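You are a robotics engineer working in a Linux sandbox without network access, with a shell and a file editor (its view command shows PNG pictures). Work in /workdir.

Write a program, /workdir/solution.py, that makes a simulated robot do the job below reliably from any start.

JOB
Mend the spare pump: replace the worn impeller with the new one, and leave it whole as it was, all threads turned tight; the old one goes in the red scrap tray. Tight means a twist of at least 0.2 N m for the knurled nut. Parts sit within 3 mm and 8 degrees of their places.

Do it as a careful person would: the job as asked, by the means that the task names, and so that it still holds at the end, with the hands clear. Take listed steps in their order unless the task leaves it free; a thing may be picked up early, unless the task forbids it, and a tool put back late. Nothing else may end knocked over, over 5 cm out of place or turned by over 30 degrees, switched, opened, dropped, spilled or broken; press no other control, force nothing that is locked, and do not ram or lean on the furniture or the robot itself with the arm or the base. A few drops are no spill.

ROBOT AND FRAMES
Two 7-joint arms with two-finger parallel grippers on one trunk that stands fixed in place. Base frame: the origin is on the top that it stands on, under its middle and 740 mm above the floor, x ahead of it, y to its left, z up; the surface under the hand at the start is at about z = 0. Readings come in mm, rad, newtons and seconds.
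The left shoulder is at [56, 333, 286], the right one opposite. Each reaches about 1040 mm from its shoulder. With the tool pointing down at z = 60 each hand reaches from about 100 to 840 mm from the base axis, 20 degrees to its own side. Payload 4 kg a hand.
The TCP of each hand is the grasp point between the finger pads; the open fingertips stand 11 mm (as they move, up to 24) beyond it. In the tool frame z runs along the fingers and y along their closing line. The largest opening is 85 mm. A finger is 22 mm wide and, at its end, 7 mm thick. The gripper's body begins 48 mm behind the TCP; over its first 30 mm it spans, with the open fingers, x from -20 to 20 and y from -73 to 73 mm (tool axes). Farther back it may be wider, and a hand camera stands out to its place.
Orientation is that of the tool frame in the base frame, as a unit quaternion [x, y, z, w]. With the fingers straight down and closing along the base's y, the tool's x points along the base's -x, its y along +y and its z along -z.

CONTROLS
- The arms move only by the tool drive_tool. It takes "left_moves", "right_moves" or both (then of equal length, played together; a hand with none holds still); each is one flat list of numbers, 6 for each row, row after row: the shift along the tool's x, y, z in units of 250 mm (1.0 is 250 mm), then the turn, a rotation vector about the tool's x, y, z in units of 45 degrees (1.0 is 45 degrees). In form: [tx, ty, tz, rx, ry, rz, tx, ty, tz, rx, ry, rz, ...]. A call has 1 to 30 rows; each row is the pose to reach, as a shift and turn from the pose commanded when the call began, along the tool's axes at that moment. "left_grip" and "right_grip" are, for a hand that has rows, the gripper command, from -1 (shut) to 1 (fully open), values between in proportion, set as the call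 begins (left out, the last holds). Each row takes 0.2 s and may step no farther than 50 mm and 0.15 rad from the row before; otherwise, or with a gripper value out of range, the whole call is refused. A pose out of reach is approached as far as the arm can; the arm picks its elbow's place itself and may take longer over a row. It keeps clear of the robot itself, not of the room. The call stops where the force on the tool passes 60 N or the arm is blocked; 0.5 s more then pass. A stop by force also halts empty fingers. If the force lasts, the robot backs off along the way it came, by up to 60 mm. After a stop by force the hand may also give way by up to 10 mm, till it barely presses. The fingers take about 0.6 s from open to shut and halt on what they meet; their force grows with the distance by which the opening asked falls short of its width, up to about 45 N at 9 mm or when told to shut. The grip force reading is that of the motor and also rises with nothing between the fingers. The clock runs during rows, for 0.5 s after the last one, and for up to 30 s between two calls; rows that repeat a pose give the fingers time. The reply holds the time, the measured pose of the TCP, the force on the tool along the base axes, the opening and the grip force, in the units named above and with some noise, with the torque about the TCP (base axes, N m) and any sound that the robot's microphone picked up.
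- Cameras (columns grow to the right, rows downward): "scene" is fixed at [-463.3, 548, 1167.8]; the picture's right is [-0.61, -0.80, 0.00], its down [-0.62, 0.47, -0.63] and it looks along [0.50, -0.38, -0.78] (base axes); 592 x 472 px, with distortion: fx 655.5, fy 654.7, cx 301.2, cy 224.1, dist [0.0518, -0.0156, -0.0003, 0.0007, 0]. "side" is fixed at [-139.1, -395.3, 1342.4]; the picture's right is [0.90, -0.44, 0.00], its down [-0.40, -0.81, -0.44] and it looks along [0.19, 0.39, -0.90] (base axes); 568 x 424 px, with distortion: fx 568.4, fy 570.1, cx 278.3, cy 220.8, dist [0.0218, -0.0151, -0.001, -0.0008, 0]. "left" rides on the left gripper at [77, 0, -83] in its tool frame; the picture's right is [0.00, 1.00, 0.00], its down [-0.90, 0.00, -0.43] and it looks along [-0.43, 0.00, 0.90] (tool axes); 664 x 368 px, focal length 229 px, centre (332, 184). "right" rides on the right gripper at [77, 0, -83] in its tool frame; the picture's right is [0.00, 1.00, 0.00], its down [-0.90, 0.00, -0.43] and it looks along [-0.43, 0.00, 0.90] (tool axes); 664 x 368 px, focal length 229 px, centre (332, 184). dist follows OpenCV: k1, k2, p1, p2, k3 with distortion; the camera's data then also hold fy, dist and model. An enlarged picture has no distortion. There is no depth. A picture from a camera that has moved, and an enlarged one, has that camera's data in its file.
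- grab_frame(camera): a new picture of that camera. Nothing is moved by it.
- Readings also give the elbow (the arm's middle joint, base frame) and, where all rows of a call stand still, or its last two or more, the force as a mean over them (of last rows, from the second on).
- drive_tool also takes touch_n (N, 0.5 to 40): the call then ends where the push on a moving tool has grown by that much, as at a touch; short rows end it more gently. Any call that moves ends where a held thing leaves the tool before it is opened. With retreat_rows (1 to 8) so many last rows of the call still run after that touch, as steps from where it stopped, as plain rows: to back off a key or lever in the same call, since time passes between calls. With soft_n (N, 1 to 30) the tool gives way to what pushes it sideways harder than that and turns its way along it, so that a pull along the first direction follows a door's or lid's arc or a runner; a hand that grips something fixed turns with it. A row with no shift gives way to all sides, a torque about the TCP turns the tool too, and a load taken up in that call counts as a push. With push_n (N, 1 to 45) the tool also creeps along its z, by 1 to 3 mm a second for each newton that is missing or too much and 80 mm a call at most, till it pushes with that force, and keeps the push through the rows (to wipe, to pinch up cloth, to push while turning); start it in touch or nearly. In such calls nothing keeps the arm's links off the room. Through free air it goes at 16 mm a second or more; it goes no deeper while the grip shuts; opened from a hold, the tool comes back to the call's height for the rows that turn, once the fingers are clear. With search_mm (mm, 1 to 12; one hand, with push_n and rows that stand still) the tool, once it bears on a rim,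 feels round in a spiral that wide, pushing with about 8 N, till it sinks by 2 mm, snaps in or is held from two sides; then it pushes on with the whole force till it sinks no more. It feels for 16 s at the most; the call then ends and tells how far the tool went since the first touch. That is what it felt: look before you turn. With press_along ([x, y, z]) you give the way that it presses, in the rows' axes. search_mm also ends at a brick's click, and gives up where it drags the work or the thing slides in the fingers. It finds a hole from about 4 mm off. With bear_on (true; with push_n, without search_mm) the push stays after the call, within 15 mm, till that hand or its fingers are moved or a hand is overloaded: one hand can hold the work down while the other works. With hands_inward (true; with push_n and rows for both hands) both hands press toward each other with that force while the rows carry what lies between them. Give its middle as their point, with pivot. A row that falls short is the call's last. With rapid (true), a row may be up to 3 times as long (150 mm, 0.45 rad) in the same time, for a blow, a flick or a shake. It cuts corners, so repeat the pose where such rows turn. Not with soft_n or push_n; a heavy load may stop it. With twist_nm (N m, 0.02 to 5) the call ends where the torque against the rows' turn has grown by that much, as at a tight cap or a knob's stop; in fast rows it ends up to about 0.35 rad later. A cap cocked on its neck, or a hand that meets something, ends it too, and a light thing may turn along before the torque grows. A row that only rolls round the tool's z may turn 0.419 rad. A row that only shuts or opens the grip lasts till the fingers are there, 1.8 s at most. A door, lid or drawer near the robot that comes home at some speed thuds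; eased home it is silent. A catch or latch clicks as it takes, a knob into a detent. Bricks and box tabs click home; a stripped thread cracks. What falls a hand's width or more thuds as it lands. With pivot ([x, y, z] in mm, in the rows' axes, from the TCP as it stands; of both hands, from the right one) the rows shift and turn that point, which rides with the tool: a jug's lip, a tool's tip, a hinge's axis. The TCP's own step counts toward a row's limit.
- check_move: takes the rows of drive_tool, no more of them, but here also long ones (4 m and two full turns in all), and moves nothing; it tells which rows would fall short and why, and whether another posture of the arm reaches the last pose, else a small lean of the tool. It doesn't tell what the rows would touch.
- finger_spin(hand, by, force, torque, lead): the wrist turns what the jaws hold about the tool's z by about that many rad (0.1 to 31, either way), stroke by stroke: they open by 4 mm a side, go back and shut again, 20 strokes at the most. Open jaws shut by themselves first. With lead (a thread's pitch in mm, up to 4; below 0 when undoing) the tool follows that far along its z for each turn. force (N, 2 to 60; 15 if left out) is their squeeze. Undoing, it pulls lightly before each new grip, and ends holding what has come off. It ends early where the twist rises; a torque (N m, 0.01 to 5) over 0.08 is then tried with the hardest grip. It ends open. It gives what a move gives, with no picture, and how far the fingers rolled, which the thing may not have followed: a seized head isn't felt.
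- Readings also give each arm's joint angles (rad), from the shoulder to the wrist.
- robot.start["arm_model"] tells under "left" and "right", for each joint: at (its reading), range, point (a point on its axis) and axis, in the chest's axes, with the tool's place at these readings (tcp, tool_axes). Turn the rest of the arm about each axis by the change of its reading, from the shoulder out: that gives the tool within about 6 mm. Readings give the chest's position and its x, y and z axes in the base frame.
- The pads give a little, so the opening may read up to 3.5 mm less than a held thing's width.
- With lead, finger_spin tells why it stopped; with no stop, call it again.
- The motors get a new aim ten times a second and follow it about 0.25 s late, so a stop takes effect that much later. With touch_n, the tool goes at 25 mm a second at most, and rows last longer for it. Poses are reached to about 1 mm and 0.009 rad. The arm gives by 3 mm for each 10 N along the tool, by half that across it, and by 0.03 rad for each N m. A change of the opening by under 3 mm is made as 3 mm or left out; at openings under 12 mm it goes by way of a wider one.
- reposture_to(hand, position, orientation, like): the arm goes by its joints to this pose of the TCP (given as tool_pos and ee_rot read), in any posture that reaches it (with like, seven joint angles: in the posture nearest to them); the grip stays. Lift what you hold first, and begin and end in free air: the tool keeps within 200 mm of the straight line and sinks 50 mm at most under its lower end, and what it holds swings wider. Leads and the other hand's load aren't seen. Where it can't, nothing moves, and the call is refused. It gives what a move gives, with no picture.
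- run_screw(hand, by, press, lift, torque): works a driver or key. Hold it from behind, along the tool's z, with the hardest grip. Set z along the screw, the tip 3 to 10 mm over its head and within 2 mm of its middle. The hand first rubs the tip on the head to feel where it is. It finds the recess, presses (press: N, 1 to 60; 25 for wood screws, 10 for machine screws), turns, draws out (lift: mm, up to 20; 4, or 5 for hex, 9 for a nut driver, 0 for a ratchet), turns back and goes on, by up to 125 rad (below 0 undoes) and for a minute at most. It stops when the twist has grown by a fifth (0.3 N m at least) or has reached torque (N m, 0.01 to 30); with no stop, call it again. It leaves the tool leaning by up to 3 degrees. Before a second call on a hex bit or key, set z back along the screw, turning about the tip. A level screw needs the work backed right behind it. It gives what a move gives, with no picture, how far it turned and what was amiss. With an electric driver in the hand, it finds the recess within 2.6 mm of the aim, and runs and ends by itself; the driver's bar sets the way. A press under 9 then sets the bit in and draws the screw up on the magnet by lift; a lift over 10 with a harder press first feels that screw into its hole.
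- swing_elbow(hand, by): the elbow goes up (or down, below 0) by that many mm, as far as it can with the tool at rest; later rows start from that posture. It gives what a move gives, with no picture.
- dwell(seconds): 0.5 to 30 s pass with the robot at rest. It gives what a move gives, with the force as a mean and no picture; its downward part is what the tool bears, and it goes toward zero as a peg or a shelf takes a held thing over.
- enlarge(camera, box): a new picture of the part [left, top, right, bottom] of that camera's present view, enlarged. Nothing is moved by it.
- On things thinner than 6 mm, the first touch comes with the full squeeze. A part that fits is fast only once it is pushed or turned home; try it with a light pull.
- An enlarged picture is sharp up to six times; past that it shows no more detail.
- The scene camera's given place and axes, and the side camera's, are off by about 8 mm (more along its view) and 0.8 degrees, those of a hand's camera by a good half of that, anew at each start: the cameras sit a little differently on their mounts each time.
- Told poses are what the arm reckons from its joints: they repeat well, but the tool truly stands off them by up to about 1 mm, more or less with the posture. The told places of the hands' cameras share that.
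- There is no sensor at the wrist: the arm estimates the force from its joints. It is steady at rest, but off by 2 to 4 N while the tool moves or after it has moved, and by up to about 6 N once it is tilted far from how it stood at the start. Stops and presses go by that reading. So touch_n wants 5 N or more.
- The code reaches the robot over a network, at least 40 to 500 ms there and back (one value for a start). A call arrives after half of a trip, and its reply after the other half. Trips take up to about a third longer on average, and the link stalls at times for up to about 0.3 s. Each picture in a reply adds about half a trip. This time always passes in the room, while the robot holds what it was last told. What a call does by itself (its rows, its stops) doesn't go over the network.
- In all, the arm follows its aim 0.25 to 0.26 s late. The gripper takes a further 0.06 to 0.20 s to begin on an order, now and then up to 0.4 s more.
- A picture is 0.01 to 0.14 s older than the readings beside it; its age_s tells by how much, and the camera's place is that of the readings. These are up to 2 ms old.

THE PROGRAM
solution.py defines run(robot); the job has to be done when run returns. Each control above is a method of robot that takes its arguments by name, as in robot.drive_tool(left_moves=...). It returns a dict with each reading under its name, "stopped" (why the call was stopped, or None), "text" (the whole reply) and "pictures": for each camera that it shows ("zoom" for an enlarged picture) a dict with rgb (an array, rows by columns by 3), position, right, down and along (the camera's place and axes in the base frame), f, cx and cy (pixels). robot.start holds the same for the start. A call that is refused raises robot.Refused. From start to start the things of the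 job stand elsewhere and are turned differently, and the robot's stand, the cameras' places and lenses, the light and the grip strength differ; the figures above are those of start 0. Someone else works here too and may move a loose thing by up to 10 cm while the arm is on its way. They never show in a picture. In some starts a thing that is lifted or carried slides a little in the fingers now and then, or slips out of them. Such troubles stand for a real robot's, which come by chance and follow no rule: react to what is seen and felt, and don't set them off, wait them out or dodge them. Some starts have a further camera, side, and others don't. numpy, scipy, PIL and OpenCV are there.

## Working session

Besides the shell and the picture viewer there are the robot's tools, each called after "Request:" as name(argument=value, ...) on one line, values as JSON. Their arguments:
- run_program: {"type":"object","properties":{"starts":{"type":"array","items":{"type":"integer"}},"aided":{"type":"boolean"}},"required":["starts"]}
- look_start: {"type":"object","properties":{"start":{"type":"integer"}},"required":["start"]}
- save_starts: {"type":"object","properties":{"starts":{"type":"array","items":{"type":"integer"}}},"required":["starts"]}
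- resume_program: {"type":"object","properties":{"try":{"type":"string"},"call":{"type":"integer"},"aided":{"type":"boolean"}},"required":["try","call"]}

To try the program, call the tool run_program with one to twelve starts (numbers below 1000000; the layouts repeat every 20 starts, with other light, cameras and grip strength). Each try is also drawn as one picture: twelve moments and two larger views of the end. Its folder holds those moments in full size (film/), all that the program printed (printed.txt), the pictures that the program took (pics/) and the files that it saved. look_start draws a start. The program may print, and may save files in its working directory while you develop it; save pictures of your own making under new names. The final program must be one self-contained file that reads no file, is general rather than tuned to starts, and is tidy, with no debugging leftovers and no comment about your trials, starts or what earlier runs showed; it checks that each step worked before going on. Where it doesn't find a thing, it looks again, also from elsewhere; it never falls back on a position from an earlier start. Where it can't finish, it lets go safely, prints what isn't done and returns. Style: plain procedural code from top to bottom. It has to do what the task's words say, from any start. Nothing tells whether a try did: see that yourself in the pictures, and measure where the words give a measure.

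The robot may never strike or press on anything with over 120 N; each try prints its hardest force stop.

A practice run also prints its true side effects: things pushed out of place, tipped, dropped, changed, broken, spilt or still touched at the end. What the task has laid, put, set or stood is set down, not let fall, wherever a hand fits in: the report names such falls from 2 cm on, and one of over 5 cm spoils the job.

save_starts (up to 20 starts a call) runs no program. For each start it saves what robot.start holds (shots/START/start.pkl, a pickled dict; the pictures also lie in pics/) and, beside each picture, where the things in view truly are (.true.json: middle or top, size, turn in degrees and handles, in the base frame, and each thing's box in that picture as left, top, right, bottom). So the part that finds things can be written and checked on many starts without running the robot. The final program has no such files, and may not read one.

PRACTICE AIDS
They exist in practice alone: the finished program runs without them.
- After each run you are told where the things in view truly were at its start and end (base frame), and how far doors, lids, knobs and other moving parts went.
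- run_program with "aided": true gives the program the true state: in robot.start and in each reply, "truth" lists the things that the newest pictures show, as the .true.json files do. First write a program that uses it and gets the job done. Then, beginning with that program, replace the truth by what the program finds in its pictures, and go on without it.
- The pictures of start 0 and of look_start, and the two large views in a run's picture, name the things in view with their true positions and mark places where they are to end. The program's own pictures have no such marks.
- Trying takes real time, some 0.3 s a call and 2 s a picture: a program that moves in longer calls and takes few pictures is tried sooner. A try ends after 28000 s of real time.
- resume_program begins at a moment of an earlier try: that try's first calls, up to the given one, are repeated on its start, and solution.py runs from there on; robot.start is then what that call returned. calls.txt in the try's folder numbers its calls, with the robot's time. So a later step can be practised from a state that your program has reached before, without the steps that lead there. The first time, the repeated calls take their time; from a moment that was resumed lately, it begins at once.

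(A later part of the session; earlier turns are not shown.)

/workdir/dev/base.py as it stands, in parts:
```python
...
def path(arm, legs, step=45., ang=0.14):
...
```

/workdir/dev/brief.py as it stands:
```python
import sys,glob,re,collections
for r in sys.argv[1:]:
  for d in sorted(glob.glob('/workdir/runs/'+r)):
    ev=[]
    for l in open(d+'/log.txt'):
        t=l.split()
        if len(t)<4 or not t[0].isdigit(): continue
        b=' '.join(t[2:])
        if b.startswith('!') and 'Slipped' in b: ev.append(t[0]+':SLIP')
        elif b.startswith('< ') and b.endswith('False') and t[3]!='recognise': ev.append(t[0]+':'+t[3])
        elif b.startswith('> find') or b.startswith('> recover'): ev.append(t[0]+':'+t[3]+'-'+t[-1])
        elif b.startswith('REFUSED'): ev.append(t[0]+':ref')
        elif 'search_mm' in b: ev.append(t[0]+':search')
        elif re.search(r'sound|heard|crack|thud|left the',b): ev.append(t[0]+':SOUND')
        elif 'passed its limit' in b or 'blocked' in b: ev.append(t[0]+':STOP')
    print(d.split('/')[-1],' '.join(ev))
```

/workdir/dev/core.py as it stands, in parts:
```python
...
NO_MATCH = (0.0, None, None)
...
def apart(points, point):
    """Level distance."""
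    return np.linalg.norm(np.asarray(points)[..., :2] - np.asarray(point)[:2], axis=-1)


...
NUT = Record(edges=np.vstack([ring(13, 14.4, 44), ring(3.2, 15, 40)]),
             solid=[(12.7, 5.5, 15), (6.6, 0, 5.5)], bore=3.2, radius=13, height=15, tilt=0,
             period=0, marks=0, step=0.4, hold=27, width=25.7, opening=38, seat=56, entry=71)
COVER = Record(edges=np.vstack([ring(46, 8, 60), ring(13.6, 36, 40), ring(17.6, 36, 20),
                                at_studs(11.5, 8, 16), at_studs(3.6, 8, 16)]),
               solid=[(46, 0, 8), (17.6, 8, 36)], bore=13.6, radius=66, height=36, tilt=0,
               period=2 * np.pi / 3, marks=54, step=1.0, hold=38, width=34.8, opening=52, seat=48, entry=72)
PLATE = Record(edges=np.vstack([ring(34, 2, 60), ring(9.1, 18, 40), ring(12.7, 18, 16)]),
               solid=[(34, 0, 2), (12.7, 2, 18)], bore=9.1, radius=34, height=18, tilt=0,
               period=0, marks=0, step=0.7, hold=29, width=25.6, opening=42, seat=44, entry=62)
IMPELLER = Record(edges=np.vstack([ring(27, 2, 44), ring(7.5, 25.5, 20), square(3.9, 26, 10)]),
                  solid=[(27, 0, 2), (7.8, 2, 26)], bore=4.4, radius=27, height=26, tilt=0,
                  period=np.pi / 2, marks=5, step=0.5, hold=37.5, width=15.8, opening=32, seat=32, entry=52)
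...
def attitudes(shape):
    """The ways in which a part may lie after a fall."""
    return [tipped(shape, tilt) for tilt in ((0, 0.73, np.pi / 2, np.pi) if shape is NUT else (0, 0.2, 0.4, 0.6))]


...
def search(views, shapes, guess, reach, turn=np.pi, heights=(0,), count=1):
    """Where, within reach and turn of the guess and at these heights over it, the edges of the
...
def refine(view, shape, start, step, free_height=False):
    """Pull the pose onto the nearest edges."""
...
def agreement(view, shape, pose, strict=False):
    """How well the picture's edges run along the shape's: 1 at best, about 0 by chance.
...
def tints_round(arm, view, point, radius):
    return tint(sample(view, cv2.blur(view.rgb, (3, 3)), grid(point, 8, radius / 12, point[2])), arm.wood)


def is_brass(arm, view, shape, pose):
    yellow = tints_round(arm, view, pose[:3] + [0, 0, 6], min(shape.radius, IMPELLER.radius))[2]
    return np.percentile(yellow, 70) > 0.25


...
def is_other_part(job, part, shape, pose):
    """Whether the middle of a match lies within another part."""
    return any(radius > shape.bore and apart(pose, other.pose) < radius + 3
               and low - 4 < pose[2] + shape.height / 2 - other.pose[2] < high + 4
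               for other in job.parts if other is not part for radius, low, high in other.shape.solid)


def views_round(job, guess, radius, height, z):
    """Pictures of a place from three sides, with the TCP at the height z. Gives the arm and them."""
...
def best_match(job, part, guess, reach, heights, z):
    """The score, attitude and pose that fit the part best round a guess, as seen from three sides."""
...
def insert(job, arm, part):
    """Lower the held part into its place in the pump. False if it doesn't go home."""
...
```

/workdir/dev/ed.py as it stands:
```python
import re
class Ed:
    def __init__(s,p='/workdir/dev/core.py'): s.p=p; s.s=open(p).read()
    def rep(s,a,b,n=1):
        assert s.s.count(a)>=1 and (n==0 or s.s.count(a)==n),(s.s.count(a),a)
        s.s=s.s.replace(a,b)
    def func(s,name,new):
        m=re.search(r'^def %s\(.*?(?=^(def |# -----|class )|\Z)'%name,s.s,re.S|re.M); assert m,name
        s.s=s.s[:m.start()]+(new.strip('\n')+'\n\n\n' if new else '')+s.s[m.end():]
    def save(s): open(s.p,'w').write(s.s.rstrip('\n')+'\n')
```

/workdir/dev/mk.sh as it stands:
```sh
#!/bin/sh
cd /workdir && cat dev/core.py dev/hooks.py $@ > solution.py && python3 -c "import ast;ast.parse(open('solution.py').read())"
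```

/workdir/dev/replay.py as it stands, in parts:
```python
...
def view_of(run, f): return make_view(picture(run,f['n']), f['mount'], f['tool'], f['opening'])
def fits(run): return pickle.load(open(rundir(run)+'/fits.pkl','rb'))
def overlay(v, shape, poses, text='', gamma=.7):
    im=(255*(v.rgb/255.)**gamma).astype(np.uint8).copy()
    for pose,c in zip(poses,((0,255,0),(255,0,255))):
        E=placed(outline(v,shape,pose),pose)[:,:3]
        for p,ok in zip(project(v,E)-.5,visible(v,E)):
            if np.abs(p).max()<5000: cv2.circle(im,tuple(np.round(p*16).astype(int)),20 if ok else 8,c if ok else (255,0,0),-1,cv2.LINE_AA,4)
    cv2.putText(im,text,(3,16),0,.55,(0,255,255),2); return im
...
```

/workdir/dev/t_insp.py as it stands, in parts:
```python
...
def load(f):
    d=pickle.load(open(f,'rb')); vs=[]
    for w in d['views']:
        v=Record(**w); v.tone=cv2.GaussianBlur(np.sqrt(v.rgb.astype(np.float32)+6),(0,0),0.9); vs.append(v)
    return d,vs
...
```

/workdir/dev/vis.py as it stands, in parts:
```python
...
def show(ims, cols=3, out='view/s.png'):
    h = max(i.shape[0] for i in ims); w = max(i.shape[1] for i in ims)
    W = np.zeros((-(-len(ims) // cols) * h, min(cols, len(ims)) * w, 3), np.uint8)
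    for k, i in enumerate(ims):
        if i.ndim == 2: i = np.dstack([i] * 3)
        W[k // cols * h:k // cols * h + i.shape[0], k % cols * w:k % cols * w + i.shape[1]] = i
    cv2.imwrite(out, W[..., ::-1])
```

```bash
cd /workdir/dev && cat > t_col3.py <<'E'
from replay import *
ims=[];Y=[]
for run in sorted(glob.glob('/workdir/runs/018_*')):
    F=[f for f in fits(run) if f['score']>0.4 and f['wood'] is not None and f['shape']=='NUT']
    for f in F[::3]:
        v=view_of(run,f); sh=NUT
        y=[np.percentile(tints_round(Record(wood=f['wood']),v,f['pose'][:3]+[0,0,h],min(sh.radius,27))[2],70) for h in (6,12)]
        Y.append(y)
        if y[0]<0.25:
            print(run[-2:],f['n'],np.round(y,2).tolist(),f['pose'][2].round(),f['held'],end=' | ')
            if len(ims)<3: ims.append(overlay(v,NUT,[f['pose']],'%.2f'%y[0]))
print(np.percentile(Y,[0,5,10,50],axis=0).round(2).tolist(),len(Y))
show(ims,3,'/workdir/view/s.png')
E
python3 t_col3.py
```

```text
40 29 [0.16, 0.17] 56.0 False | 40 31 [0.09, 0.02] 56.0 False | 40 50 [-0.16, -0.19] 56.0 False | 42 27 [-0.01, -0.03] 56.0 False | 42 64 [0.18, -0.06] 56.0 False | 45 31 [0.11, 0.04] 56.0 False | 45 49 [-0.2, -0.23] 56.0 False | 45 993 [0.16, 0.14] 0.0 False | 47 44 [0.15, 0.14] 56.0 False | 47 64 [-0.01, -0.04] 56.0 False | 48 38 [-0.06, -0.07] 56.0 False | 48 44 [-0.02, -0.19] 56.0 False | 48 695 [-0.18, -0.19] 0.0 False | 48 723 [-0.17, -0.15] -0.0 False | 48 765 [-0.34, -0.34] 0.0 False | 48 795 [-0.2, -0.2] -0.0 False | 48 849 [-0.18, -0.19] 0.0 False | 48 877 [-0.15, -0.15] -0.0 False | 49 54 [0.15, 0.14] 56.0 False | 49 62 [-0.23, -0.25] 56.0 False | 49 482 [0.14, 0.14] 0.0 False | 49 740 [0.12, 0.08] 0.0 False | 49 977 [0.09, 0.05] 0.0 False | 52 37 [0.03, 0.02] 56.0 False | 53 39 [-0.11, -0.11] 56.0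 False | 53 64 [0.25, 0.14] 56.0 False | 53 154 [-0.19, -0.24] 0.0 False | 53 774 [0.07, 0.07] 0.0 False | 58 50 [-0.09, -0.1] 56.0 False | 58 60 [0.21, 0.18] 56.0 False | [[-0.34, -0.34], [-0.01, -0.06], [0.22, 0.17], [0.54, 0.53]] 282
```

View /workdir/view/s.png

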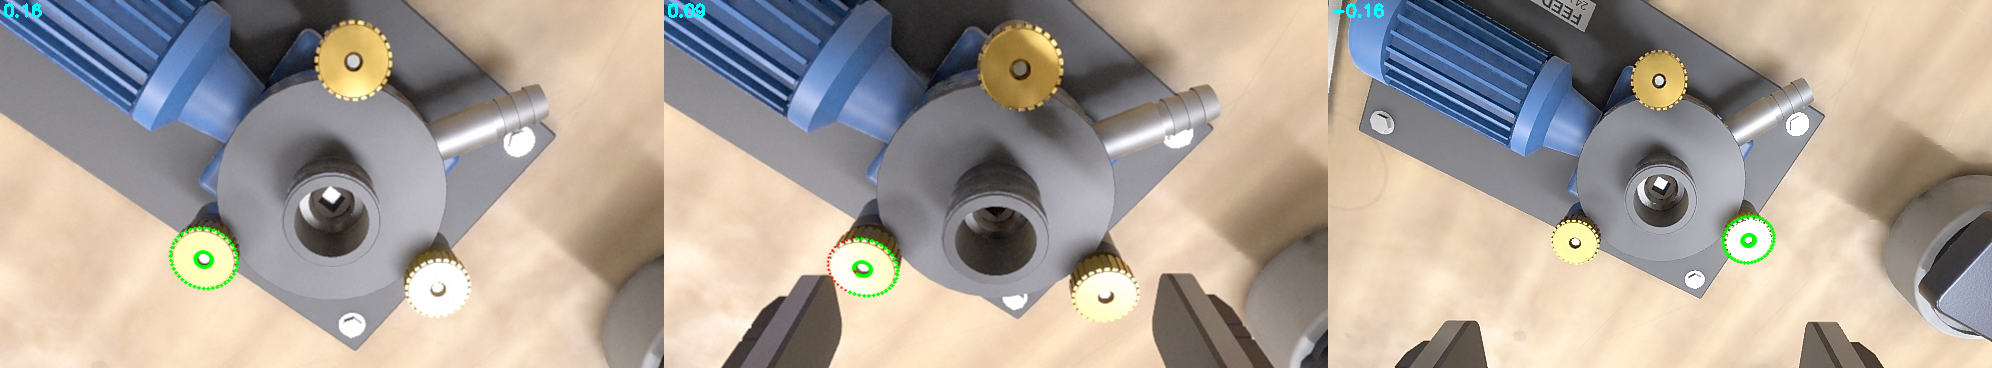

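```bash
cd /workdir/dev && cat > /tmp/e.py <<'E'
import sys; sys.path.insert(0,'/workdir/dev')
from ed import Ed
e=Ed()
e.func('best_match','''def best_match(job, part, guess, reach, heights, z):
    """The score, attitude and pose that fit the part best round a guess, as seen from three sides."""
    def likeness(match, strict=False):
        odd_colour = part.brass != any(is_brass(arm, view, *match) for view in views)
        return np.mean([agreement(view, *match, strict) for view in views]) - 0.25 * odd_colour

    arm, views = views_round(job, guess, 1.15 * reach + part.kind.radius, max(heights) + part.kind.height, z)
    if not views:
        return NO_MATCH
    matches, step = search(views, attitudes(part.kind), guess, reach, heights=heights, count=8)
    matches = sorted([match for match in matches if not is_other_part(job, part, *match)], key=likeness)[-12:]
    fits = [(shape, np.mean([refine(view, shape, pose, step) for view in views], axis=0)) for shape, pose in matches]
    if not fits:
        return NO_MATCH
    best = max(fits, key=lambda match: likeness(match, strict=True))
    return likeness(best), *best
''')
e.save()
E
python3 /tmp/e.py; cat > t_best.py <<'E'
from t_insp import *
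from multiprocessing import Pool
def one(f):
    d,vs=load(f); wood=[w for w in d['wood'] if w is not None][0]
    job=Record(parts=[Record(shape=s,kind=s,pose=p,brass=i>2) for i,(s,p) in enumerate(zip([COVER,PLATE,IMPELLER,IMPELLER,NUT,NUT,NUT],d['poses']))])
    core.views_round=lambda *a:(Record(wood=wood),vs)
    r=core.best_match(job,job.parts[d['part']],d['guess'],d['reach'],d['heights'],0)
    return '%s %d %.2f %s %s'%(f[-22:-4],len(d['heights']),r[0],r[1] and round(r[1].tilt,1),r[2] if r[2] is None else r[2][:3].round())
if __name__=='__main__':
    print('\n'.join(Pool(2).map(one,sys.argv[1:])))
E
python3 t_best.py ../runs/025_start71/insp_0{178,185,191,197,281,292,300,307,316,337,351}.pkl ../runs/025_start62/insp_0{168,174,269,275}.pkl
```

```text
_start71/insp_0178 1 0.49 1.6 [292. 105.  -0.]
_start71/insp_0185 1 0.16 1.6 [332. 246.   0.]
_start71/insp_0191 18 0.52 0.7 [156. 249.  64.]
_start71/insp_0197 5 0.11 0.7 [213. 247.  76.]
_start71/insp_0281 1 0.37 1.6 [320. 249.   0.]
_start71/insp_0292 1 0.40 1.6 [-10. 327.  -0.]
_start71/insp_0300 1 0.36 1.6 [338. 484.   0.]
_start71/insp_0307 1 0.24 0 [331. 484.   0.]
_start71/insp_0316 1 0.41 0.7 [297. 102.  -0.]
_start71/insp_0337 1 0.33 1.6 [218.  34.   0.]
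_start71/insp_0351 1 0.30 1.6 [473. 314.   0.]
_start62/insp_0168 1 0.32 1.6 [270. -59.  -0.]
_start62/insp_0174 18 0.53 0 [ 208. -201.   40.]
_start62/insp_0269 18 0.50 0 [ 208. -200.   40.]
_start62/insp_0275 5 0.12 0.7 [ 261. -204.   76.]
```

```bash
cd /workdir/dev && cat > /tmp/e.py <<'E'
import sys; sys.path.insert(0,'/workdir/dev')
from ed import Ed
e=Ed()
e.func('is_other_part','''def is_other_part(job, part, shape, pose):
    """Whether the middle of a match lies in or under another part. It may lie on a wide one."""
    return any(radius > shape.bore and apart(pose, other.pose) < radius + 3
               and low - 25 < pose[2] + shape.height / 2 - other.pose[2] < high + (4 if radius > 20 else 15)
               for other in job.parts if other is not part for radius, low, high in other.shape.solid)
''')
e.save()
E
python3 /tmp/e.py; python3 t_best.py ../runs/025_start71/insp_0{191,269}.pkl ../runs/025_start62/insp_0{174,269}.pkl; ./mk.sh
```

```text
_start71/insp_0191 18 0.38 0.7 [254. 204.  20.]
_start71/insp_0269 18 0.35 0.7 [254. 204.  20.]
_start62/insp_0174 18 0.41 0.7 [ 305. -258.   12.]
_start62/insp_0269 18 0.41 0.7 [ 306. -258.   12.]
```

Request:
run_program(starts=[47,53,62,69,43,44,46,50,54,55,56,57], aided=true)

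```text
start 47: the program ran to its end; ended at 1034 s after 466 calls; force stops 0; side effects: none; picture: runs/026_start47/film.png
truly, at the start (base frame, mm): new impeller middle [567.0, 372.0, 13.0], turned -170.0 degrees; wear plate middle [290.0, 134.0, 53.0], turned -135.0 degrees; pump cover middle [283.0, 141.0, 66.0], turned -135.0 degrees; knurled nut middle [276.0, 82.0, 63.0], turned -135.0 degrees; knurled nut middle [342.0, 148.0, 63.0], turned -135.0 degrees; knurled nut middle [252.0, 173.0, 63.0], turned -135.0 degrees; worn impeller middle [290.0, 134.0, 45.0], turned -135.0 degrees; red scrap tray top [209.0, 260.0, 4.0], turned 135.0 degrees; leaflet middle [512.0, -48.0, 133.0], turned -128.0 degrees; scrap tray middle [209.0, 260.0, 15.0], turned 135.0 degrees
truly, at the end (base frame, mm): new impeller middle [567.0, 372.0, 13.0], turned -170.0 degrees; wear plate middle [290.0, 136.0, 53.0], turned -135.0 degrees; pump cover middle [448.0, 28.0, 43.0], turned -169.0 degrees; knurled nut middle [444.0, 350.0, 8.0], turned 37.0 degrees; knurled nut middle [360.0, 334.0, 8.0], turned 19.0 degrees; knurled nut middle [488.0, 278.0, 8.0], turned 27.0 degrees; worn impeller middle [290.0, 135.0, 45.0], turned -135.0 degrees; red scrap tray top [209.0, 260.0, 4.0], turned 135.0 degrees
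Stopped: the pump cover could not be taken off
Not done: open the pump; scrap the worn impeller; put in the new impeller; put back the wear plate and the cover; tighten the nuts
calls 466 clock 1033.9

start 53: the program ran to its end; ended at 1476 s after 669 calls; force stops 0; side effects: none; picture: runs/026_start53/film.png
truly, at the start (base frame, mm): new impeller middle [357.0, 330.0, 13.0], turned 176.0 degrees; wear plate middle [210.0, 50.0, 53.0], turned -90.0 degrees; pump cover middle [200.0, 50.0, 66.0], turned -90.0 degrees; knurled nut middle [237.0, 3.0, 63.0], turned -90.0 degrees; knurled nut middle [237.0, 97.0, 63.0], turned -90.0 degrees; knurled nut middle [156.0, 50.0, 63.0], turned -90.0 degrees; worn impeller middle [210.0, 50.0, 45.0], turned -90.0 degrees; red scrap tray top [190.0, -220.0, 4.0], turned -90.0 degrees; leaflet middle [502.0, 42.0, 133.0], turned -98.0 degrees; scrap tray middle [190.0, -220.0, 15.0], turned -90.0 degrees; parts box middle [560.0, 490.0, 58.0], turned -85.0 degrees
truly, at the end (base frame, mm): new impeller middle [209.0, 49.0, 45.0], turned 90.0 degrees; wear plate middle [210.0, 49.0, 53.0], turned -86.0 degrees; pump cover middle [200.0, 49.0, 66.0], turned -90.0 degrees; knurled nut middle [237.0, 3.0, 63.0], turned -2.0 degrees; knurled nut middle [237.0, 97.0, 63.0], turned -70.0 degrees; knurled nut middle [156.0, 50.0, 63.0], turned -2.0 degrees; worn impeller middle [188.0, -228.0, 17.0], turned -105.0 degrees; red scrap tray top [190.0, -220.0, 4.0], turned -90.0 degrees
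The pump is mended.
calls 669 clock 1476.1

start 62: the program ran to its end; ended at 1538 s after 725 calls; force stops 0; side effects: none; picture: runs/026_start62/film.png
truly, at the start (base frame, mm): new impeller middle [205.0, 98.0, 13.0], turned -63.0 degrees; wear plate middle [260.0, -200.0, 53.0], turned -90.0 degrees; pump cover middle [250.0, -200.0, 66.0], turned -90.0 degrees; knurled nut middle [287.0, -247.0, 63.0], turned -90.0 degrees; knurled nut middle [287.0, -153.0, 63.0], turned -90.0 degrees; knurled nut middle [206.0, -200.0, 63.0], turned -90.0 degrees; red scrap tray top [240.0, -470.0, 4.0], turned -90.0 degrees; scrap tray middle [240.0, -470.0, 15.0], turned -90.0 degrees; leaflet middle [568.0, -264.0, 133.0], turned -100.0 degrees; parts box middle [610.0, 240.0, 58.0], turned -85.0 degrees; thread tape middle [620.0, -680.0, 8.0], turned -90.0 degrees
truly, at the end (base frame, mm): new impeller middle [260.0, -200.0, 45.0], turned -90.0 degrees; wear plate middle [260.0, -200.0, 53.0], turned -90.0 degrees; pump cover middle [250.0, -200.0, 66.0], turned -90.0 degrees; knurled nut middle [287.0, -247.0, 63.0], turned -70.0 degrees; knurled nut middle [287.0, -153.0, 63.0], turned -40.0 degrees; knurled nut middle [206.0, -200.0, 63.0], turned -155.0 degrees; worn impeller middle [259.0, -472.0, 17.0], turned -165.0 degrees; red scrap tray top [240.0, -470.0, 4.0], turned -90.0 degrees
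The pump is mended.
calls 725 clock 1537.8

start 69: the program ran to its end; ended at 1518 s after 823 calls; force stops 0; side effects: none; picture: runs/026_start69/film.png
truly, at the start (base frame, mm): new impeller middle [296.0, 102.0, 13.0], turned 48.0 degrees; wear plate middle [325.0, -170.0, 53.0], turned -45.0 degrees; pump cover middle [318.0, -177.0, 66.0], turned -45.0 degrees; knurled nut middle [377.0, -184.0, 63.0], turned -45.0 degrees; knurled nut middle [311.0, -117.0, 63.0], turned -45.0 degrees; knurled nut middle [287.0, -208.0, 63.0], turned -45.0 degrees; worn impeller middle [325.0, -170.0, 45.0], turned -45.0 degrees; red scrap tray top [502.0, -375.0, 4.0], turned -45.0 degrees; leaflet middle [573.0, -28.0, 133.0], turned -55.0 degrees; scrap tray middle [502.0, -375.0, 15.0], turned -45.0 degrees
truly, at the end (base frame, mm): new impeller middle [326.0, -170.0, 45.0], turned -135.0 degrees; wear plate middle [326.0, -170.0, 53.0], turned -44.0 degrees; pump cover middle [318.0, -177.0, 66.0], turned -45.0 degrees; knurled nut middle [377.0, -184.0, 63.0], turned 43.0 degrees; knurled nut middle [311.0, -117.0, 63.0], turned -65.0 degrees; knurled nut middle [287.0, -208.0, 63.0], turned 2.0 degrees; worn impeller middle [508.0, -372.0, 17.0], turned -84.0 degrees; red scrap tray top [502.0, -375.0, 4.0], turned -45.0 degrees; parts box middle [262.0, 389.0, 58.0], turned -40.0 degrees
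The pump is mended.
calls 823 clock 1518.0

start 43: the program ran to its end; ended at 1197 s after 662 calls; force stops 0; side effects: none; picture: runs/026_start43/film.png
truly, at the start (base frame, mm): new impeller middle [142.0, 188.0, 13.0], turned 124.0 degrees; wear plate middle [210.0, 50.0, 53.0], turned -90.0 degrees; pump cover middle [200.0, 50.0, 66.0], turned -90.0 degrees; knurled nut middle [237.0, 3.0, 63.0], turned -90.0 degrees; knurled nut middle [237.0, 97.0, 63.0], turned -90.0 degrees; knurled nut middle [156.0, 50.0, 63.0], turned -90.0 degrees; worn impeller middle [210.0, 50.0, 45.0], turned -90.0 degrees; red scrap tray top [190.0, -220.0, 4.0], turned -90.0 degrees; leaflet middle [520.0, -39.0, 133.0], turned -90.0 degrees; scrap tray middle [190.0, -220.0, 15.0], turned -90.0 degrees
truly, at the end (base frame, mm): new impeller middle [210.0, 50.0, 45.0], turned 180.0 degrees; wear plate middle [210.0, 50.0, 53.0], turned -90.0 degrees; pump cover middle [200.0, 50.0, 66.0], turned -90.0 degrees; knurled nut middle [237.0, 3.0, 63.0], turned -5.0 degrees; knurled nut middle [237.0, 97.0, 63.0], turned -31.0 degrees; knurled nut middle [156.0, 50.0, 63.0], turned 0.0 degrees; worn impeller middle [190.0, -225.0, 17.0], turned -105.0 degrees; red scrap tray top [190.0, -220.0, 4.0], turned -90.0 degrees
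The pump is mended.
calls 662 clock 1197.2

start 44: the program ran to its end; ended at 1204 s after 648 calls; force stops 0; side effects: none; picture: runs/026_start44/film.png
truly, at the start (base frame, mm): new impeller middle [321.0, 176.0, 13.0], turned -171.0 degrees; wear plate middle [210.0, 50.0, 53.0], turned -90.0 degrees; pump cover middle [200.0, 50.0, 66.0], turned -90.0 degrees; knurled nut middle [237.0, 3.0, 63.0], turned -90.0 degrees; knurled nut middle [237.0, 97.0, 63.0], turned -90.0 degrees; knurled nut middle [156.0, 50.0, 63.0], turned -90.0 degrees; worn impeller middle [210.0, 50.0, 45.0], turned -90.0 degrees; red scrap tray top [190.0, -220.0, 4.0], turned -90.0 degrees; leaflet middle [502.0, 4.0, 133.0], turned -95.0 degrees; parts box middle [560.0, 490.0, 58.0], turned -85.0 degrees; scrap tray middle [190.0, -220.0, 15.0], turned -90.0 degrees; thread tape middle [570.0, -430.0, 8.0], turned -90.0 degrees
truly, at the end (base frame, mm): new impeller middle [210.0, 50.0, 45.0], turned -89.0 degrees; wear plate middle [210.0, 49.0, 53.0], turned -90.0 degrees; pump cover middle [201.0, 49.0, 66.0], turned -90.0 degrees; knurled nut middle [237.0, 3.0, 63.0], turned -3.0 degrees; knurled nut middle [237.0, 97.0, 63.0], turned -44.0 degrees; knurled nut middle [156.0, 50.0, 63.0], turned 1.0 degrees; worn impeller middle [194.0, -226.0, 17.0], turned -105.0 degrees; red scrap tray top [190.0, -220.0, 4.0], turned -90.0 degrees
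The pump is mended.
calls 648 clock 1203.8

start 46: the program ran to its end; ended at 1253 s after 661 calls; force stops 0; side effects: none; picture: runs/026_start46/film.png
truly, at the start (base frame, mm): new impeller middle [179.0, 196.0, 13.0], turned 90.0 degrees; wear plate middle [210.0, 50.0, 53.0], turned -90.0 degrees; pump cover middle [200.0, 50.0, 66.0], turned -90.0 degrees; knurled nut middle [237.0, 3.0, 63.0], turned -90.0 degrees; knurled nut middle [237.0, 97.0, 63.0], turned -90.0 degrees; knurled nut middle [156.0, 50.0, 63.0], turned -90.0 degrees; worn impeller middle [210.0, 50.0, 45.0], turned -90.0 degrees; red scrap tray top [190.0, -220.0, 4.0], turned -90.0 degrees; leaflet middle [495.0, -69.0, 133.0], turned -96.0 degrees; parts box middle [560.0, 490.0, 58.0], turned -85.0 degrees; scrap tray middle [190.0, -220.0, 15.0], turned -90.0 degrees
truly, at the end (base frame, mm): new impeller middle [210.0, 50.0, 45.0], turned 89.0 degrees; wear plate middle [210.0, 50.0, 53.0], turned -90.0 degrees; pump cover middle [201.0, 51.0, 66.0], turned -90.0 degrees; knurled nut middle [237.0, 3.0, 63.0], turned 0.0 degrees; knurled nut middle [237.0, 97.0, 63.0], turned 11.0 degrees; knurled nut middle [156.0, 50.0, 63.0], turned -1.0 degrees; worn impeller middle [194.0, -225.0, 17.0], turned -105.0 degrees; red scrap tray top [190.0, -220.0, 4.0], turned -90.0 degrees
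The pump is mended.
calls 661 clock 1253.0

start 50: the program ran to its end; ended at 1416 s after 673 calls; force stops 0; side effects: none; picture: runs/026_start50/film.png
truly, at the start (base frame, mm): new impeller middle [199.0, 274.0, 13.0], turned 133.0 degrees; wear plate middle [210.0, 50.0, 53.0], turned -90.0 degrees; pump cover middle [200.0, 50.0, 66.0], turned -90.0 degrees; knurled nut middle [237.0, 3.0, 63.0], turned -90.0 degrees; knurled nut middle [237.0, 97.0, 63.0], turned -90.0 degrees; knurled nut middle [156.0, 50.0, 63.0], turned -90.0 degrees; worn impeller middle [210.0, 50.0, 45.0], turned -90.0 degrees; red scrap tray top [190.0, -220.0, 4.0], turned -90.0 degrees; leaflet middle [499.0, 160.0, 133.0], turned -90.0 degrees; parts box middle [560.0, 490.0, 58.0], turned -85.0 degrees; scrap tray middle [190.0, -220.0, 15.0], turned -90.0 degrees
truly, at the end (base frame, mm): new impeller middle [210.0, 50.0, 45.0], turned 89.0 degrees; wear plate middle [210.0, 50.0, 53.0], turned -97.0 degrees; pump cover middle [200.0, 50.0, 66.0], turned -90.0 degrees; knurled nut middle [237.0, 3.0, 63.0], turned -58.0 degrees; knurled nut middle [237.0, 97.0, 63.0], turned 0.0 degrees; knurled nut middle [156.0, 50.0, 63.0], turned -98.0 degrees; worn impeller middle [190.0, -224.0, 17.0], turned -105.0 degrees; red scrap tray top [190.0, -220.0, 4.0], turned -90.0 degrees
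The pump is mended.
calls 673 clock 1415.8

start 54: the program ran to its end; ended at 1288 s after 403 calls; force stops 0; side effects: none; picture: runs/026_start54/film.png
truly, at the start (base frame, mm): new impeller middle [266.0, 219.0, 13.0], turned -166.0 degrees; wear plate middle [210.0, 50.0, 53.0], turned -90.0 degrees; pump cover middle [200.0, 50.0, 66.0], turned -90.0 degrees; knurled nut middle [237.0, 3.0, 63.0], turned -90.0 degrees; knurled nut middle [237.0, 97.0, 63.0], turned -90.0 degrees; knurled nut middle [156.0, 50.0, 63.0], turned -90.0 degrees; worn impeller middle [210.0, 50.0, 45.0], turned -90.0 degrees; red scrap tray top [190.0, -220.0, 4.0], turned -90.0 degrees; leaflet middle [500.0, -39.0, 133.0], turned -99.0 degrees; parts box middle [560.0, 490.0, 58.0], turned -85.0 degrees; thread tape middle [570.0, -430.0, 8.0], turned -90.0 degrees
truly, at the end (base frame, mm): new impeller middle [266.0, 219.0, 13.0], turned -166.0 degrees; wear plate middle [210.0, 50.0, 53.0], turned -90.0 degrees; pump cover middle [200.0, 50.0, 66.0], turned -90.0 degrees; knurled nut middle [237.0, 3.0, 63.0], turned -90.0 degrees; knurled nut middle [319.0, 164.0, 8.0], turned 36.0 degrees; knurled nut middle [536.0, -435.0, 13.0], turned -47.0 degrees; worn impeller middle [210.0, 50.0, 45.0], turned -90.0 degrees; red scrap tray top [190.0, -220.0, 4.0], turned -90.0 degrees
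Stopped: the knurled nut is nowhere to be seen
Not done: open the pump; scrap the worn impeller; put in the new impeller; put back the wear plate and the cover; tighten the nuts
calls 400 clock 1287.8

start 55: the program ran to its end; ended at 1436 s after 668 calls; force stops 0; side effects: none; picture: runs/026_start55/film.png
truly, at the start (base frame, mm): new impeller middle [330.0, 382.0, 13.0], turned 144.0 degrees; wear plate middle [210.0, 50.0, 53.0], turned -90.0 degrees; pump cover middle [200.0, 50.0, 66.0], turned -90.0 degrees; knurled nut middle [237.0, 3.0, 63.0], turned -90.0 degrees; knurled nut middle [237.0, 97.0, 63.0], turned -90.0 degrees; knurled nut middle [156.0, 50.0, 63.0], turned -90.0 degrees; worn impeller middle [210.0, 50.0, 45.0], turned -90.0 degrees; red scrap tray top [190.0, -220.0, 4.0], turned -90.0 degrees; leaflet middle [533.0, 21.0, 133.0], turned -95.0 degrees; parts box middle [560.0, 490.0, 58.0], turned -85.0 degrees; scrap tray middle [190.0, -220.0, 15.0], turned -90.0 degrees
truly, at the end (base frame, mm): new impeller middle [210.0, 50.0, 45.0], turned 90.0 degrees; wear plate middle [210.0, 50.0, 53.0], turned -90.0 degrees; pump cover middle [200.0, 49.0, 66.0], turned -90.0 degrees; knurled nut middle [237.0, 3.0, 63.0], turned 2.0 degrees; knurled nut middle [237.0, 97.0, 63.0], turned 6.0 degrees; knurled nut middle [156.0, 50.0, 63.0], turned 3.0 degrees; worn impeller middle [191.0, -224.0, 17.0], turned -105.0 degrees; red scrap tray top [190.0, -220.0, 4.0], turned -90.0 degrees
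The pump is mended.
calls 668 clock 1436.0

start 56: the program ran to its end; ended at 1349 s after 660 calls; force stops 0; side effects: none; picture: runs/026_start56/film.png
truly, at the start (base frame, mm): new impeller middle [291.0, 234.0, 13.0], turned 106.0 degrees; wear plate middle [210.0, 50.0, 53.0], turned -90.0 degrees; pump cover middle [200.0, 50.0, 66.0], turned -90.0 degrees; knurled nut middle [237.0, 3.0, 63.0], turned -90.0 degrees; knurled nut middle [237.0, 97.0, 63.0], turned -90.0 degrees; knurled nut middle [156.0, 50.0, 63.0], turned -90.0 degrees; worn impeller middle [210.0, 50.0, 45.0], turned -90.0 degrees; red scrap tray top [190.0, -220.0, 4.0], turned -90.0 degrees; leaflet middle [489.0, 32.0, 133.0], turned -88.0 degrees; parts box middle [560.0, 490.0, 58.0], turned -85.0 degrees; scrap tray middle [190.0, -220.0, 15.0], turned -90.0 degrees; thread tape middle [570.0, -430.0, 8.0], turned -90.0 degrees
truly, at the end (base frame, mm): new impeller middle [210.0, 50.0, 45.0], turned 90.0 degrees; wear plate middle [210.0, 49.0, 53.0], turned -91.0 degrees; pump cover middle [200.0, 50.0, 66.0], turned -90.0 degrees; knurled nut middle [237.0, 3.0, 63.0], turned 36.0 degrees; knurled nut middle [237.0, 97.0, 63.0], turned 3.0 degrees; knurled nut middle [156.0, 50.0, 63.0], turned 0.0 degrees; worn impeller middle [189.0, -223.0, 17.0], turned -105.0 degrees; red scrap tray top [190.0, -220.0, 4.0], turned -90.0 degrees
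The pump is mended.
calls 660 clock 1348.4

start 57: the program ran to its end; ended at 1287 s after 670 calls; force stops 0; side effects: none; picture: runs/026_start57/film.png
truly, at the start (base frame, mm): new impeller middle [268.0, 204.0, 13.0], turned 56.0 degrees; wear plate middle [210.0, 50.0, 53.0], turned -90.0 degrees; pump cover middle [200.0, 50.0, 66.0], turned -90.0 degrees; knurled nut middle [237.0, 3.0, 63.0], turned -90.0 degrees; knurled nut middle [237.0, 97.0, 63.0], turned -90.0 degrees; knurled nut middle [156.0, 50.0, 63.0], turned -90.0 degrees; worn impeller middle [210.0, 50.0, 45.0], turned -90.0 degrees; red scrap tray top [190.0, -220.0, 4.0], turned -90.0 degrees; leaflet middle [495.0, -21.0, 133.0], turned -93.0 degrees; parts box middle [560.0, 490.0, 58.0], turned -85.0 degrees; scrap tray middle [190.0, -220.0, 15.0], turned -90.0 degrees
truly, at the end (base frame, mm): new impeller middle [210.0, 50.0, 45.0], turned 90.0 degrees; wear plate middle [210.0, 50.0, 53.0], turned -88.0 degrees; pump cover middle [200.0, 49.0, 66.0], turned -90.0 degrees; knurled nut middle [237.0, 3.0, 63.0], turned -6.0 degrees; knurled nut middle [237.0, 97.0, 63.0], turned 2.0 degrees; knurled nut middle [156.0, 50.0, 63.0], turned -2.0 degrees; worn impeller middle [190.0, -225.0, 17.0], turned -105.0 degrees; red scrap tray top [190.0, -220.0, 4.0], turned -90.0 degrees
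The pump is mended.
calls 670 clock 1286.8
```

```bash
cd /workdir; sed -i "s/'Slipped' in b/'Lost' in b/" dev/brief.py; python3 dev/brief.py '026_*'; echo; dev/L 026_start54 140 215 175 'check\|> look_at\|offset' | awk '/Lost/{f=1} {a[NR]=$0} f&&!d{for(i=NR-8;i<NR;i++)print a[i]; d=1} f' | head -30
```

```text
026_start43 64:find-tray
026_start44 64:find-tray
026_start46 64:find-tray 512:search 595:search
026_start47 24:find-impeller 79:find-tray 308:set_down 336:SOUND 336:SLIP 336:recover-cover 402:grip 409:grip 418:grip 425:grip 434:grip 443:grip 453:grip 462:grip
026_start50 64:find-tray 477:grip 481:SLIP 481:SLIP 481:recover-nut
026_start53 64:find-tray 372:search 522:search
026_start54 25:find-impeller 73:find-tray 226:SOUND 226:SLIP 226:recover-nut 291:ref 293:ref 295:ref
026_start55 64:find-tray
026_start56 64:find-tray 596:search
026_start57 64:find-tray 371:search 391:search 443:search 525:search
026_start62 64:find-tray 146:SOUND 146:SLIP 146:recover-nut
026_start69 66:find-tray 361:find-tray 395:find-tray 429:find-tray 462:find-tray
```

View /workdir/runs/026_start47/film.png

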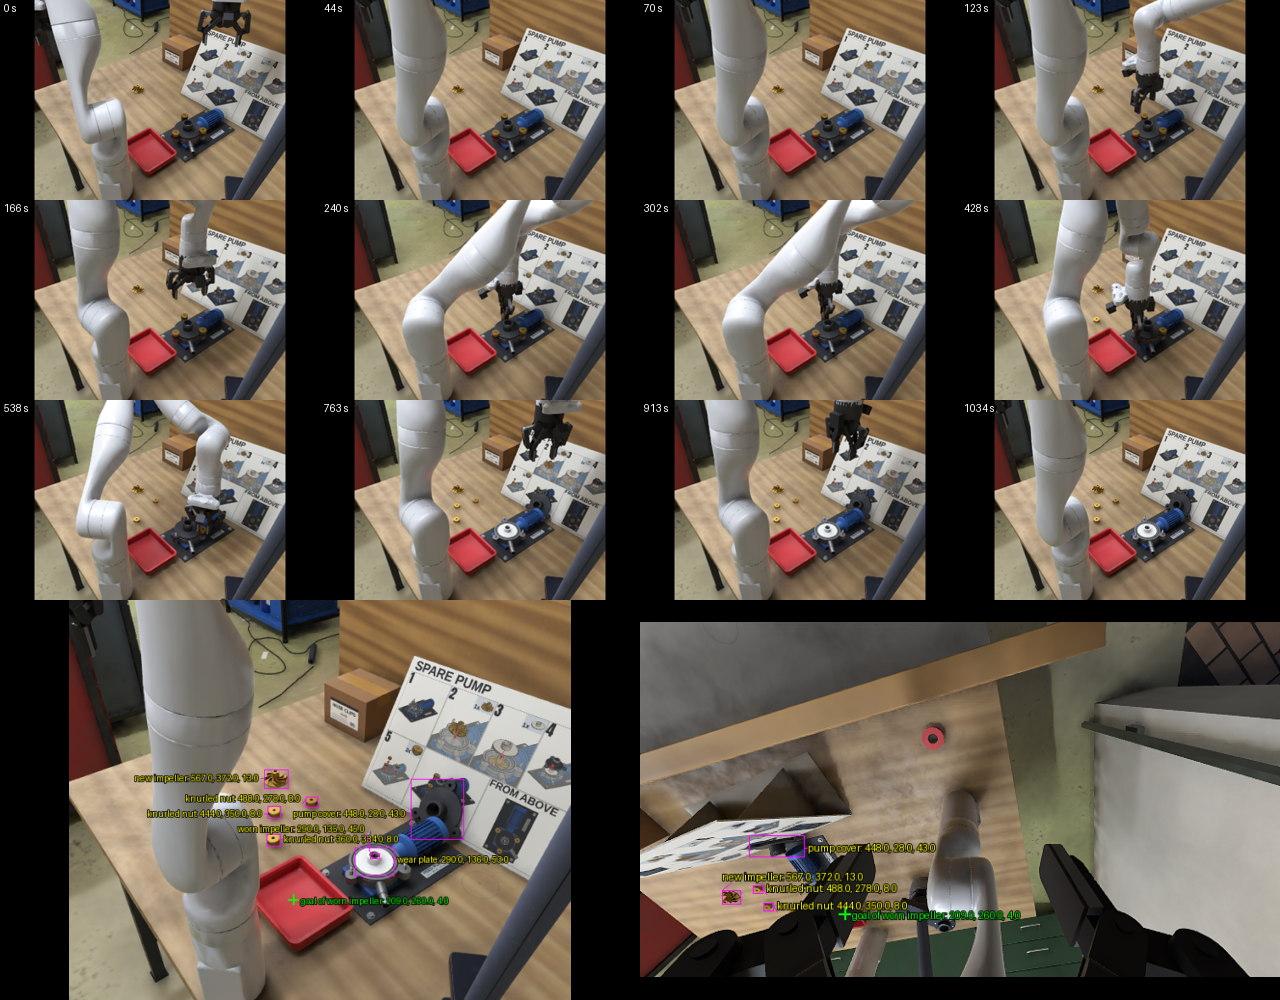

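```bash
cd /workdir && dev/L 026_start47 292 338 185 'check\|> look_at\|< free\|< grip'
```

```text
 292 585.6 . l - {'left_grip': -0.11} -> [444.1 350.1 27.7] y-176.9 F [-1.5 -0.5 1.2] T-0.14 w37.6 
 293 586.9 . l drive [ -0.2 -0.4 -110.3 0.0] -> [443.9 350.5 138.7] y-176.9 F [-1.6 0.0 0.1] T-0.25 w37.6 
 293 586.9 < set_down True
 293 586.9 > take_off pump cover
 293 586.9 > grip left pump cover 0.0
 294 588.5 . l repos -> [367.3 243.7 137.8] y161.8 F [0.9 1.5 1.1] T-0.18 w37.6 
 295 590.4 . l repos -> [289.9 136.5 138.2] y135.1 F [0.9 1.6 0.8] T-0.18 w37.6 
 297 591.4 . l - {'left_grip': 0.22} -> [290.0 136.6 138.1] y135.1 F [1.0 1.7 1.0] T-0.18 w51.5 
 298 591.4 fit cover guess [289.8 136.5 48.0 -45.0] -> [289.6 136.8 48.0 -45.0] score 0.61 err [-0.4 2.8 -0.0 0.0] tilt 0
 299 594.3 . l drive [-0.2 -0.1 52.0 0.0] {'touch_n': 10} -> [289.4 136.9 85.8] y135.1 F [-0.6 0.9 2.8] T-0.19 w51.5 
 300 594.3 fit cover guess [289.6 136.8 48.0 -45.0] -> [289.7 136.4 48.0 -44.8] score 0.57 err [-0.4 2.5 -0.0 0.2] tilt 0
 301 596.1 . l - {'left_grip': -1.0} -> [289.3 136.8 86.0] y135.1 F [-0.3 0.4 3.3] T-0.17 w34.7 
 301 596.1 > set_down left [168.0 12.0 0.0 0.0]
 302 597.0 . l drive [ 0.0 0.0 -52.0 0.0] -> [289.4 136.8 138.7] y135.1 F [-1.2 0.3 -0.4] T-0.20 w34.7 
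 303 599.2 . l repos -> [167.8 11.6 138.3] y109.0 F [-2.1 0.9 -0.5] T-0.21 w34.7 
 305 599.2 fit cover guess [167.9 11.1 100.3 -70.9] -> [168.7 11.9 99.9 -71.0] score 0.71 z err [0.4 2.3 -0.1 0.0] tilt 0
 305 599.2 fit cover guess [167.9 11.1 100.3 -70.9] -> [168.8 11.6 100.3 -71.0] score 0.70 err [0.5 2.1 0.3 0.0] tilt 0
 305 599.2 offset [-0.3 -0.9 -38.0 -180.0]
 305 599.2 > lower left [168.0 12.0 0.0 0.0] 10.0
 306 603.6 . l drive [-0.3 0.9 90.0 0.0] {'touch_n': 10} -> [167.2 11.9 48.3] y109.0 F [-1.2 -0.2 3.6] T-0.19 w34.7 
 307 605.2 . l drive [ 0.0 0.0 15.0 0.0] {'touch_n': 6} -> [167.5 11.4 44.4] y109.0 F [-0.6 -0.4 0.4] T-0.17 w33.6 STOP5 touch
 307 605.2 < lower 6.399690324125679
 308 606.3 . l drive [ -0.1 -0.2 -93.6 0.0] -> [166.6 12.7 138.0] y109.0 F [-1.9 1.7 -2.1] T-0.27 w33.6 
 308 606.3 < set_down False
 308 606.3 > free_place pump cover 
 309 609.2 . l repos -> [167.5 11.4 345.3] y109.0 F [-1.5 0.7 -0.4] T-0.27 w33.6 
 310 611.0 . l repos -> [222.6 158.8 345.3] y133.5 F [-1.5 0.6 -0.5] T-0.11 w33.6 
 311 613.5 . l repos -> [277.0 305.2 345.4] y173.3 F [ 0.8 0.2 -1.3] T-0.12 w33.6 
 312 615.6 . l repos -> [331.8 452.5 344.7] y-155.6 F [-0.5 1.0 1.1] T-0.18 w33.6 
 314 618.1 . l repos -> [302.6 279.8 344.7] y168.4 F [-2.1 1.3 -0.5] T-0.11 w33.6 
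 315 620.4 . l repos -> [273.9 107.9 344.6] y133.7 F [-0.5 0.6 0.1] T-0.13 w33.6 
 316 622.2 . l repos -> [243.2 -64.4 345.0] y115.2 F [ 1.3 0.4 -0.1] T-0.19 w33.6 
 318 624.3 . l repos -> [321.1 114.9 345.1] y140.7 F [-1.2 0.2 -0.4] T-0.09 w33.6 
 319 626.5 . l repos -> [399.0 293.6 345.0] y173.9 F [-0.6 -0.3 0.7] T-0.16 w33.6 
 320 628.5 . l repos -> [476.1 471.9 344.7] y-161.1 F [ 0.3 -1.4 1.2] T-0.21 w33.6 
 322 631.1 . l repos -> [631.8 259.3 345.0] y172.8 F [-1.6 1.4 0.6] T-0.05 w33.6 
 324 633.4 . l repos -> [481.0 110.6 345.1] y152.3 F [0.8 2.0 0.5] T-0.24 w33.6 
 325 635.3 . l repos -> [330.3 -38.8 344.7] y126.3 F [-2.9 1.6 1.4] T-0.22 w33.6 
 326 637.1 . l repos -> [ 179.8 -187.8 345.1] y103.2 F [-0.3 0.4 0.6] T-0.18 w33.6 
 328 639.5 . l repos -> [335.4 47.6 344.9] y134.5 F [-0.3 -0.5 0.4] T-0.19 w33.6 
 329 641.9 . l repos -> [491.0 282.8 344.6] y173.7 F [-0.9 -0.8 1.1] T-0.10 w33.6 
 330 645.1 . l repos -> [647.0 519.0 345.1] y-162.4 F [-1.1 -0.2 -0.9] T-0.08 w33.6 
 332 648.3 . l repos -> [508.5 258.6 344.4] y171.1 F [0.4 1.3 1.6] T-0.18 w33.6 
 333 650.7 . l repos -> [371.0 -1.4 344.8] y133.3 F [-0.9 0.3 -1.5] T-0.18 w33.6 
 334 653.7 . l repos -> [ 232.9 -261.1 344.6] y106.3 F [-0.2 -0.4 0.2] T-0.20 w33.6 
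 335 653.7 > set_down left [660.0 212.0 0.0 0.0]
 336 657.0 . l repos -> [446.7 -23.8 345.5] y98.9 F [-0.4 -1.0 -0.5] T-0.22 w0.0 stopped (left hand): the held thing left the tool
 336 657.0 ! set_down Lost('the pump cover slipped out of the fingers')
 336 657.0 > recover pump cover
 337 658.1 . l - {'left_grip': 0.22} -> [446.7 -23.8 345.4] y98.9 F [-0.3 -1.1 -0.5] T-0.22 w52.0 
 337 658.1 > locate pump cover
 338 660.8 . l repos -> [483.1 -57.5 344.9] y137.5 F [-3.4 0.6 0.4] T-0.10 w52.0 
```

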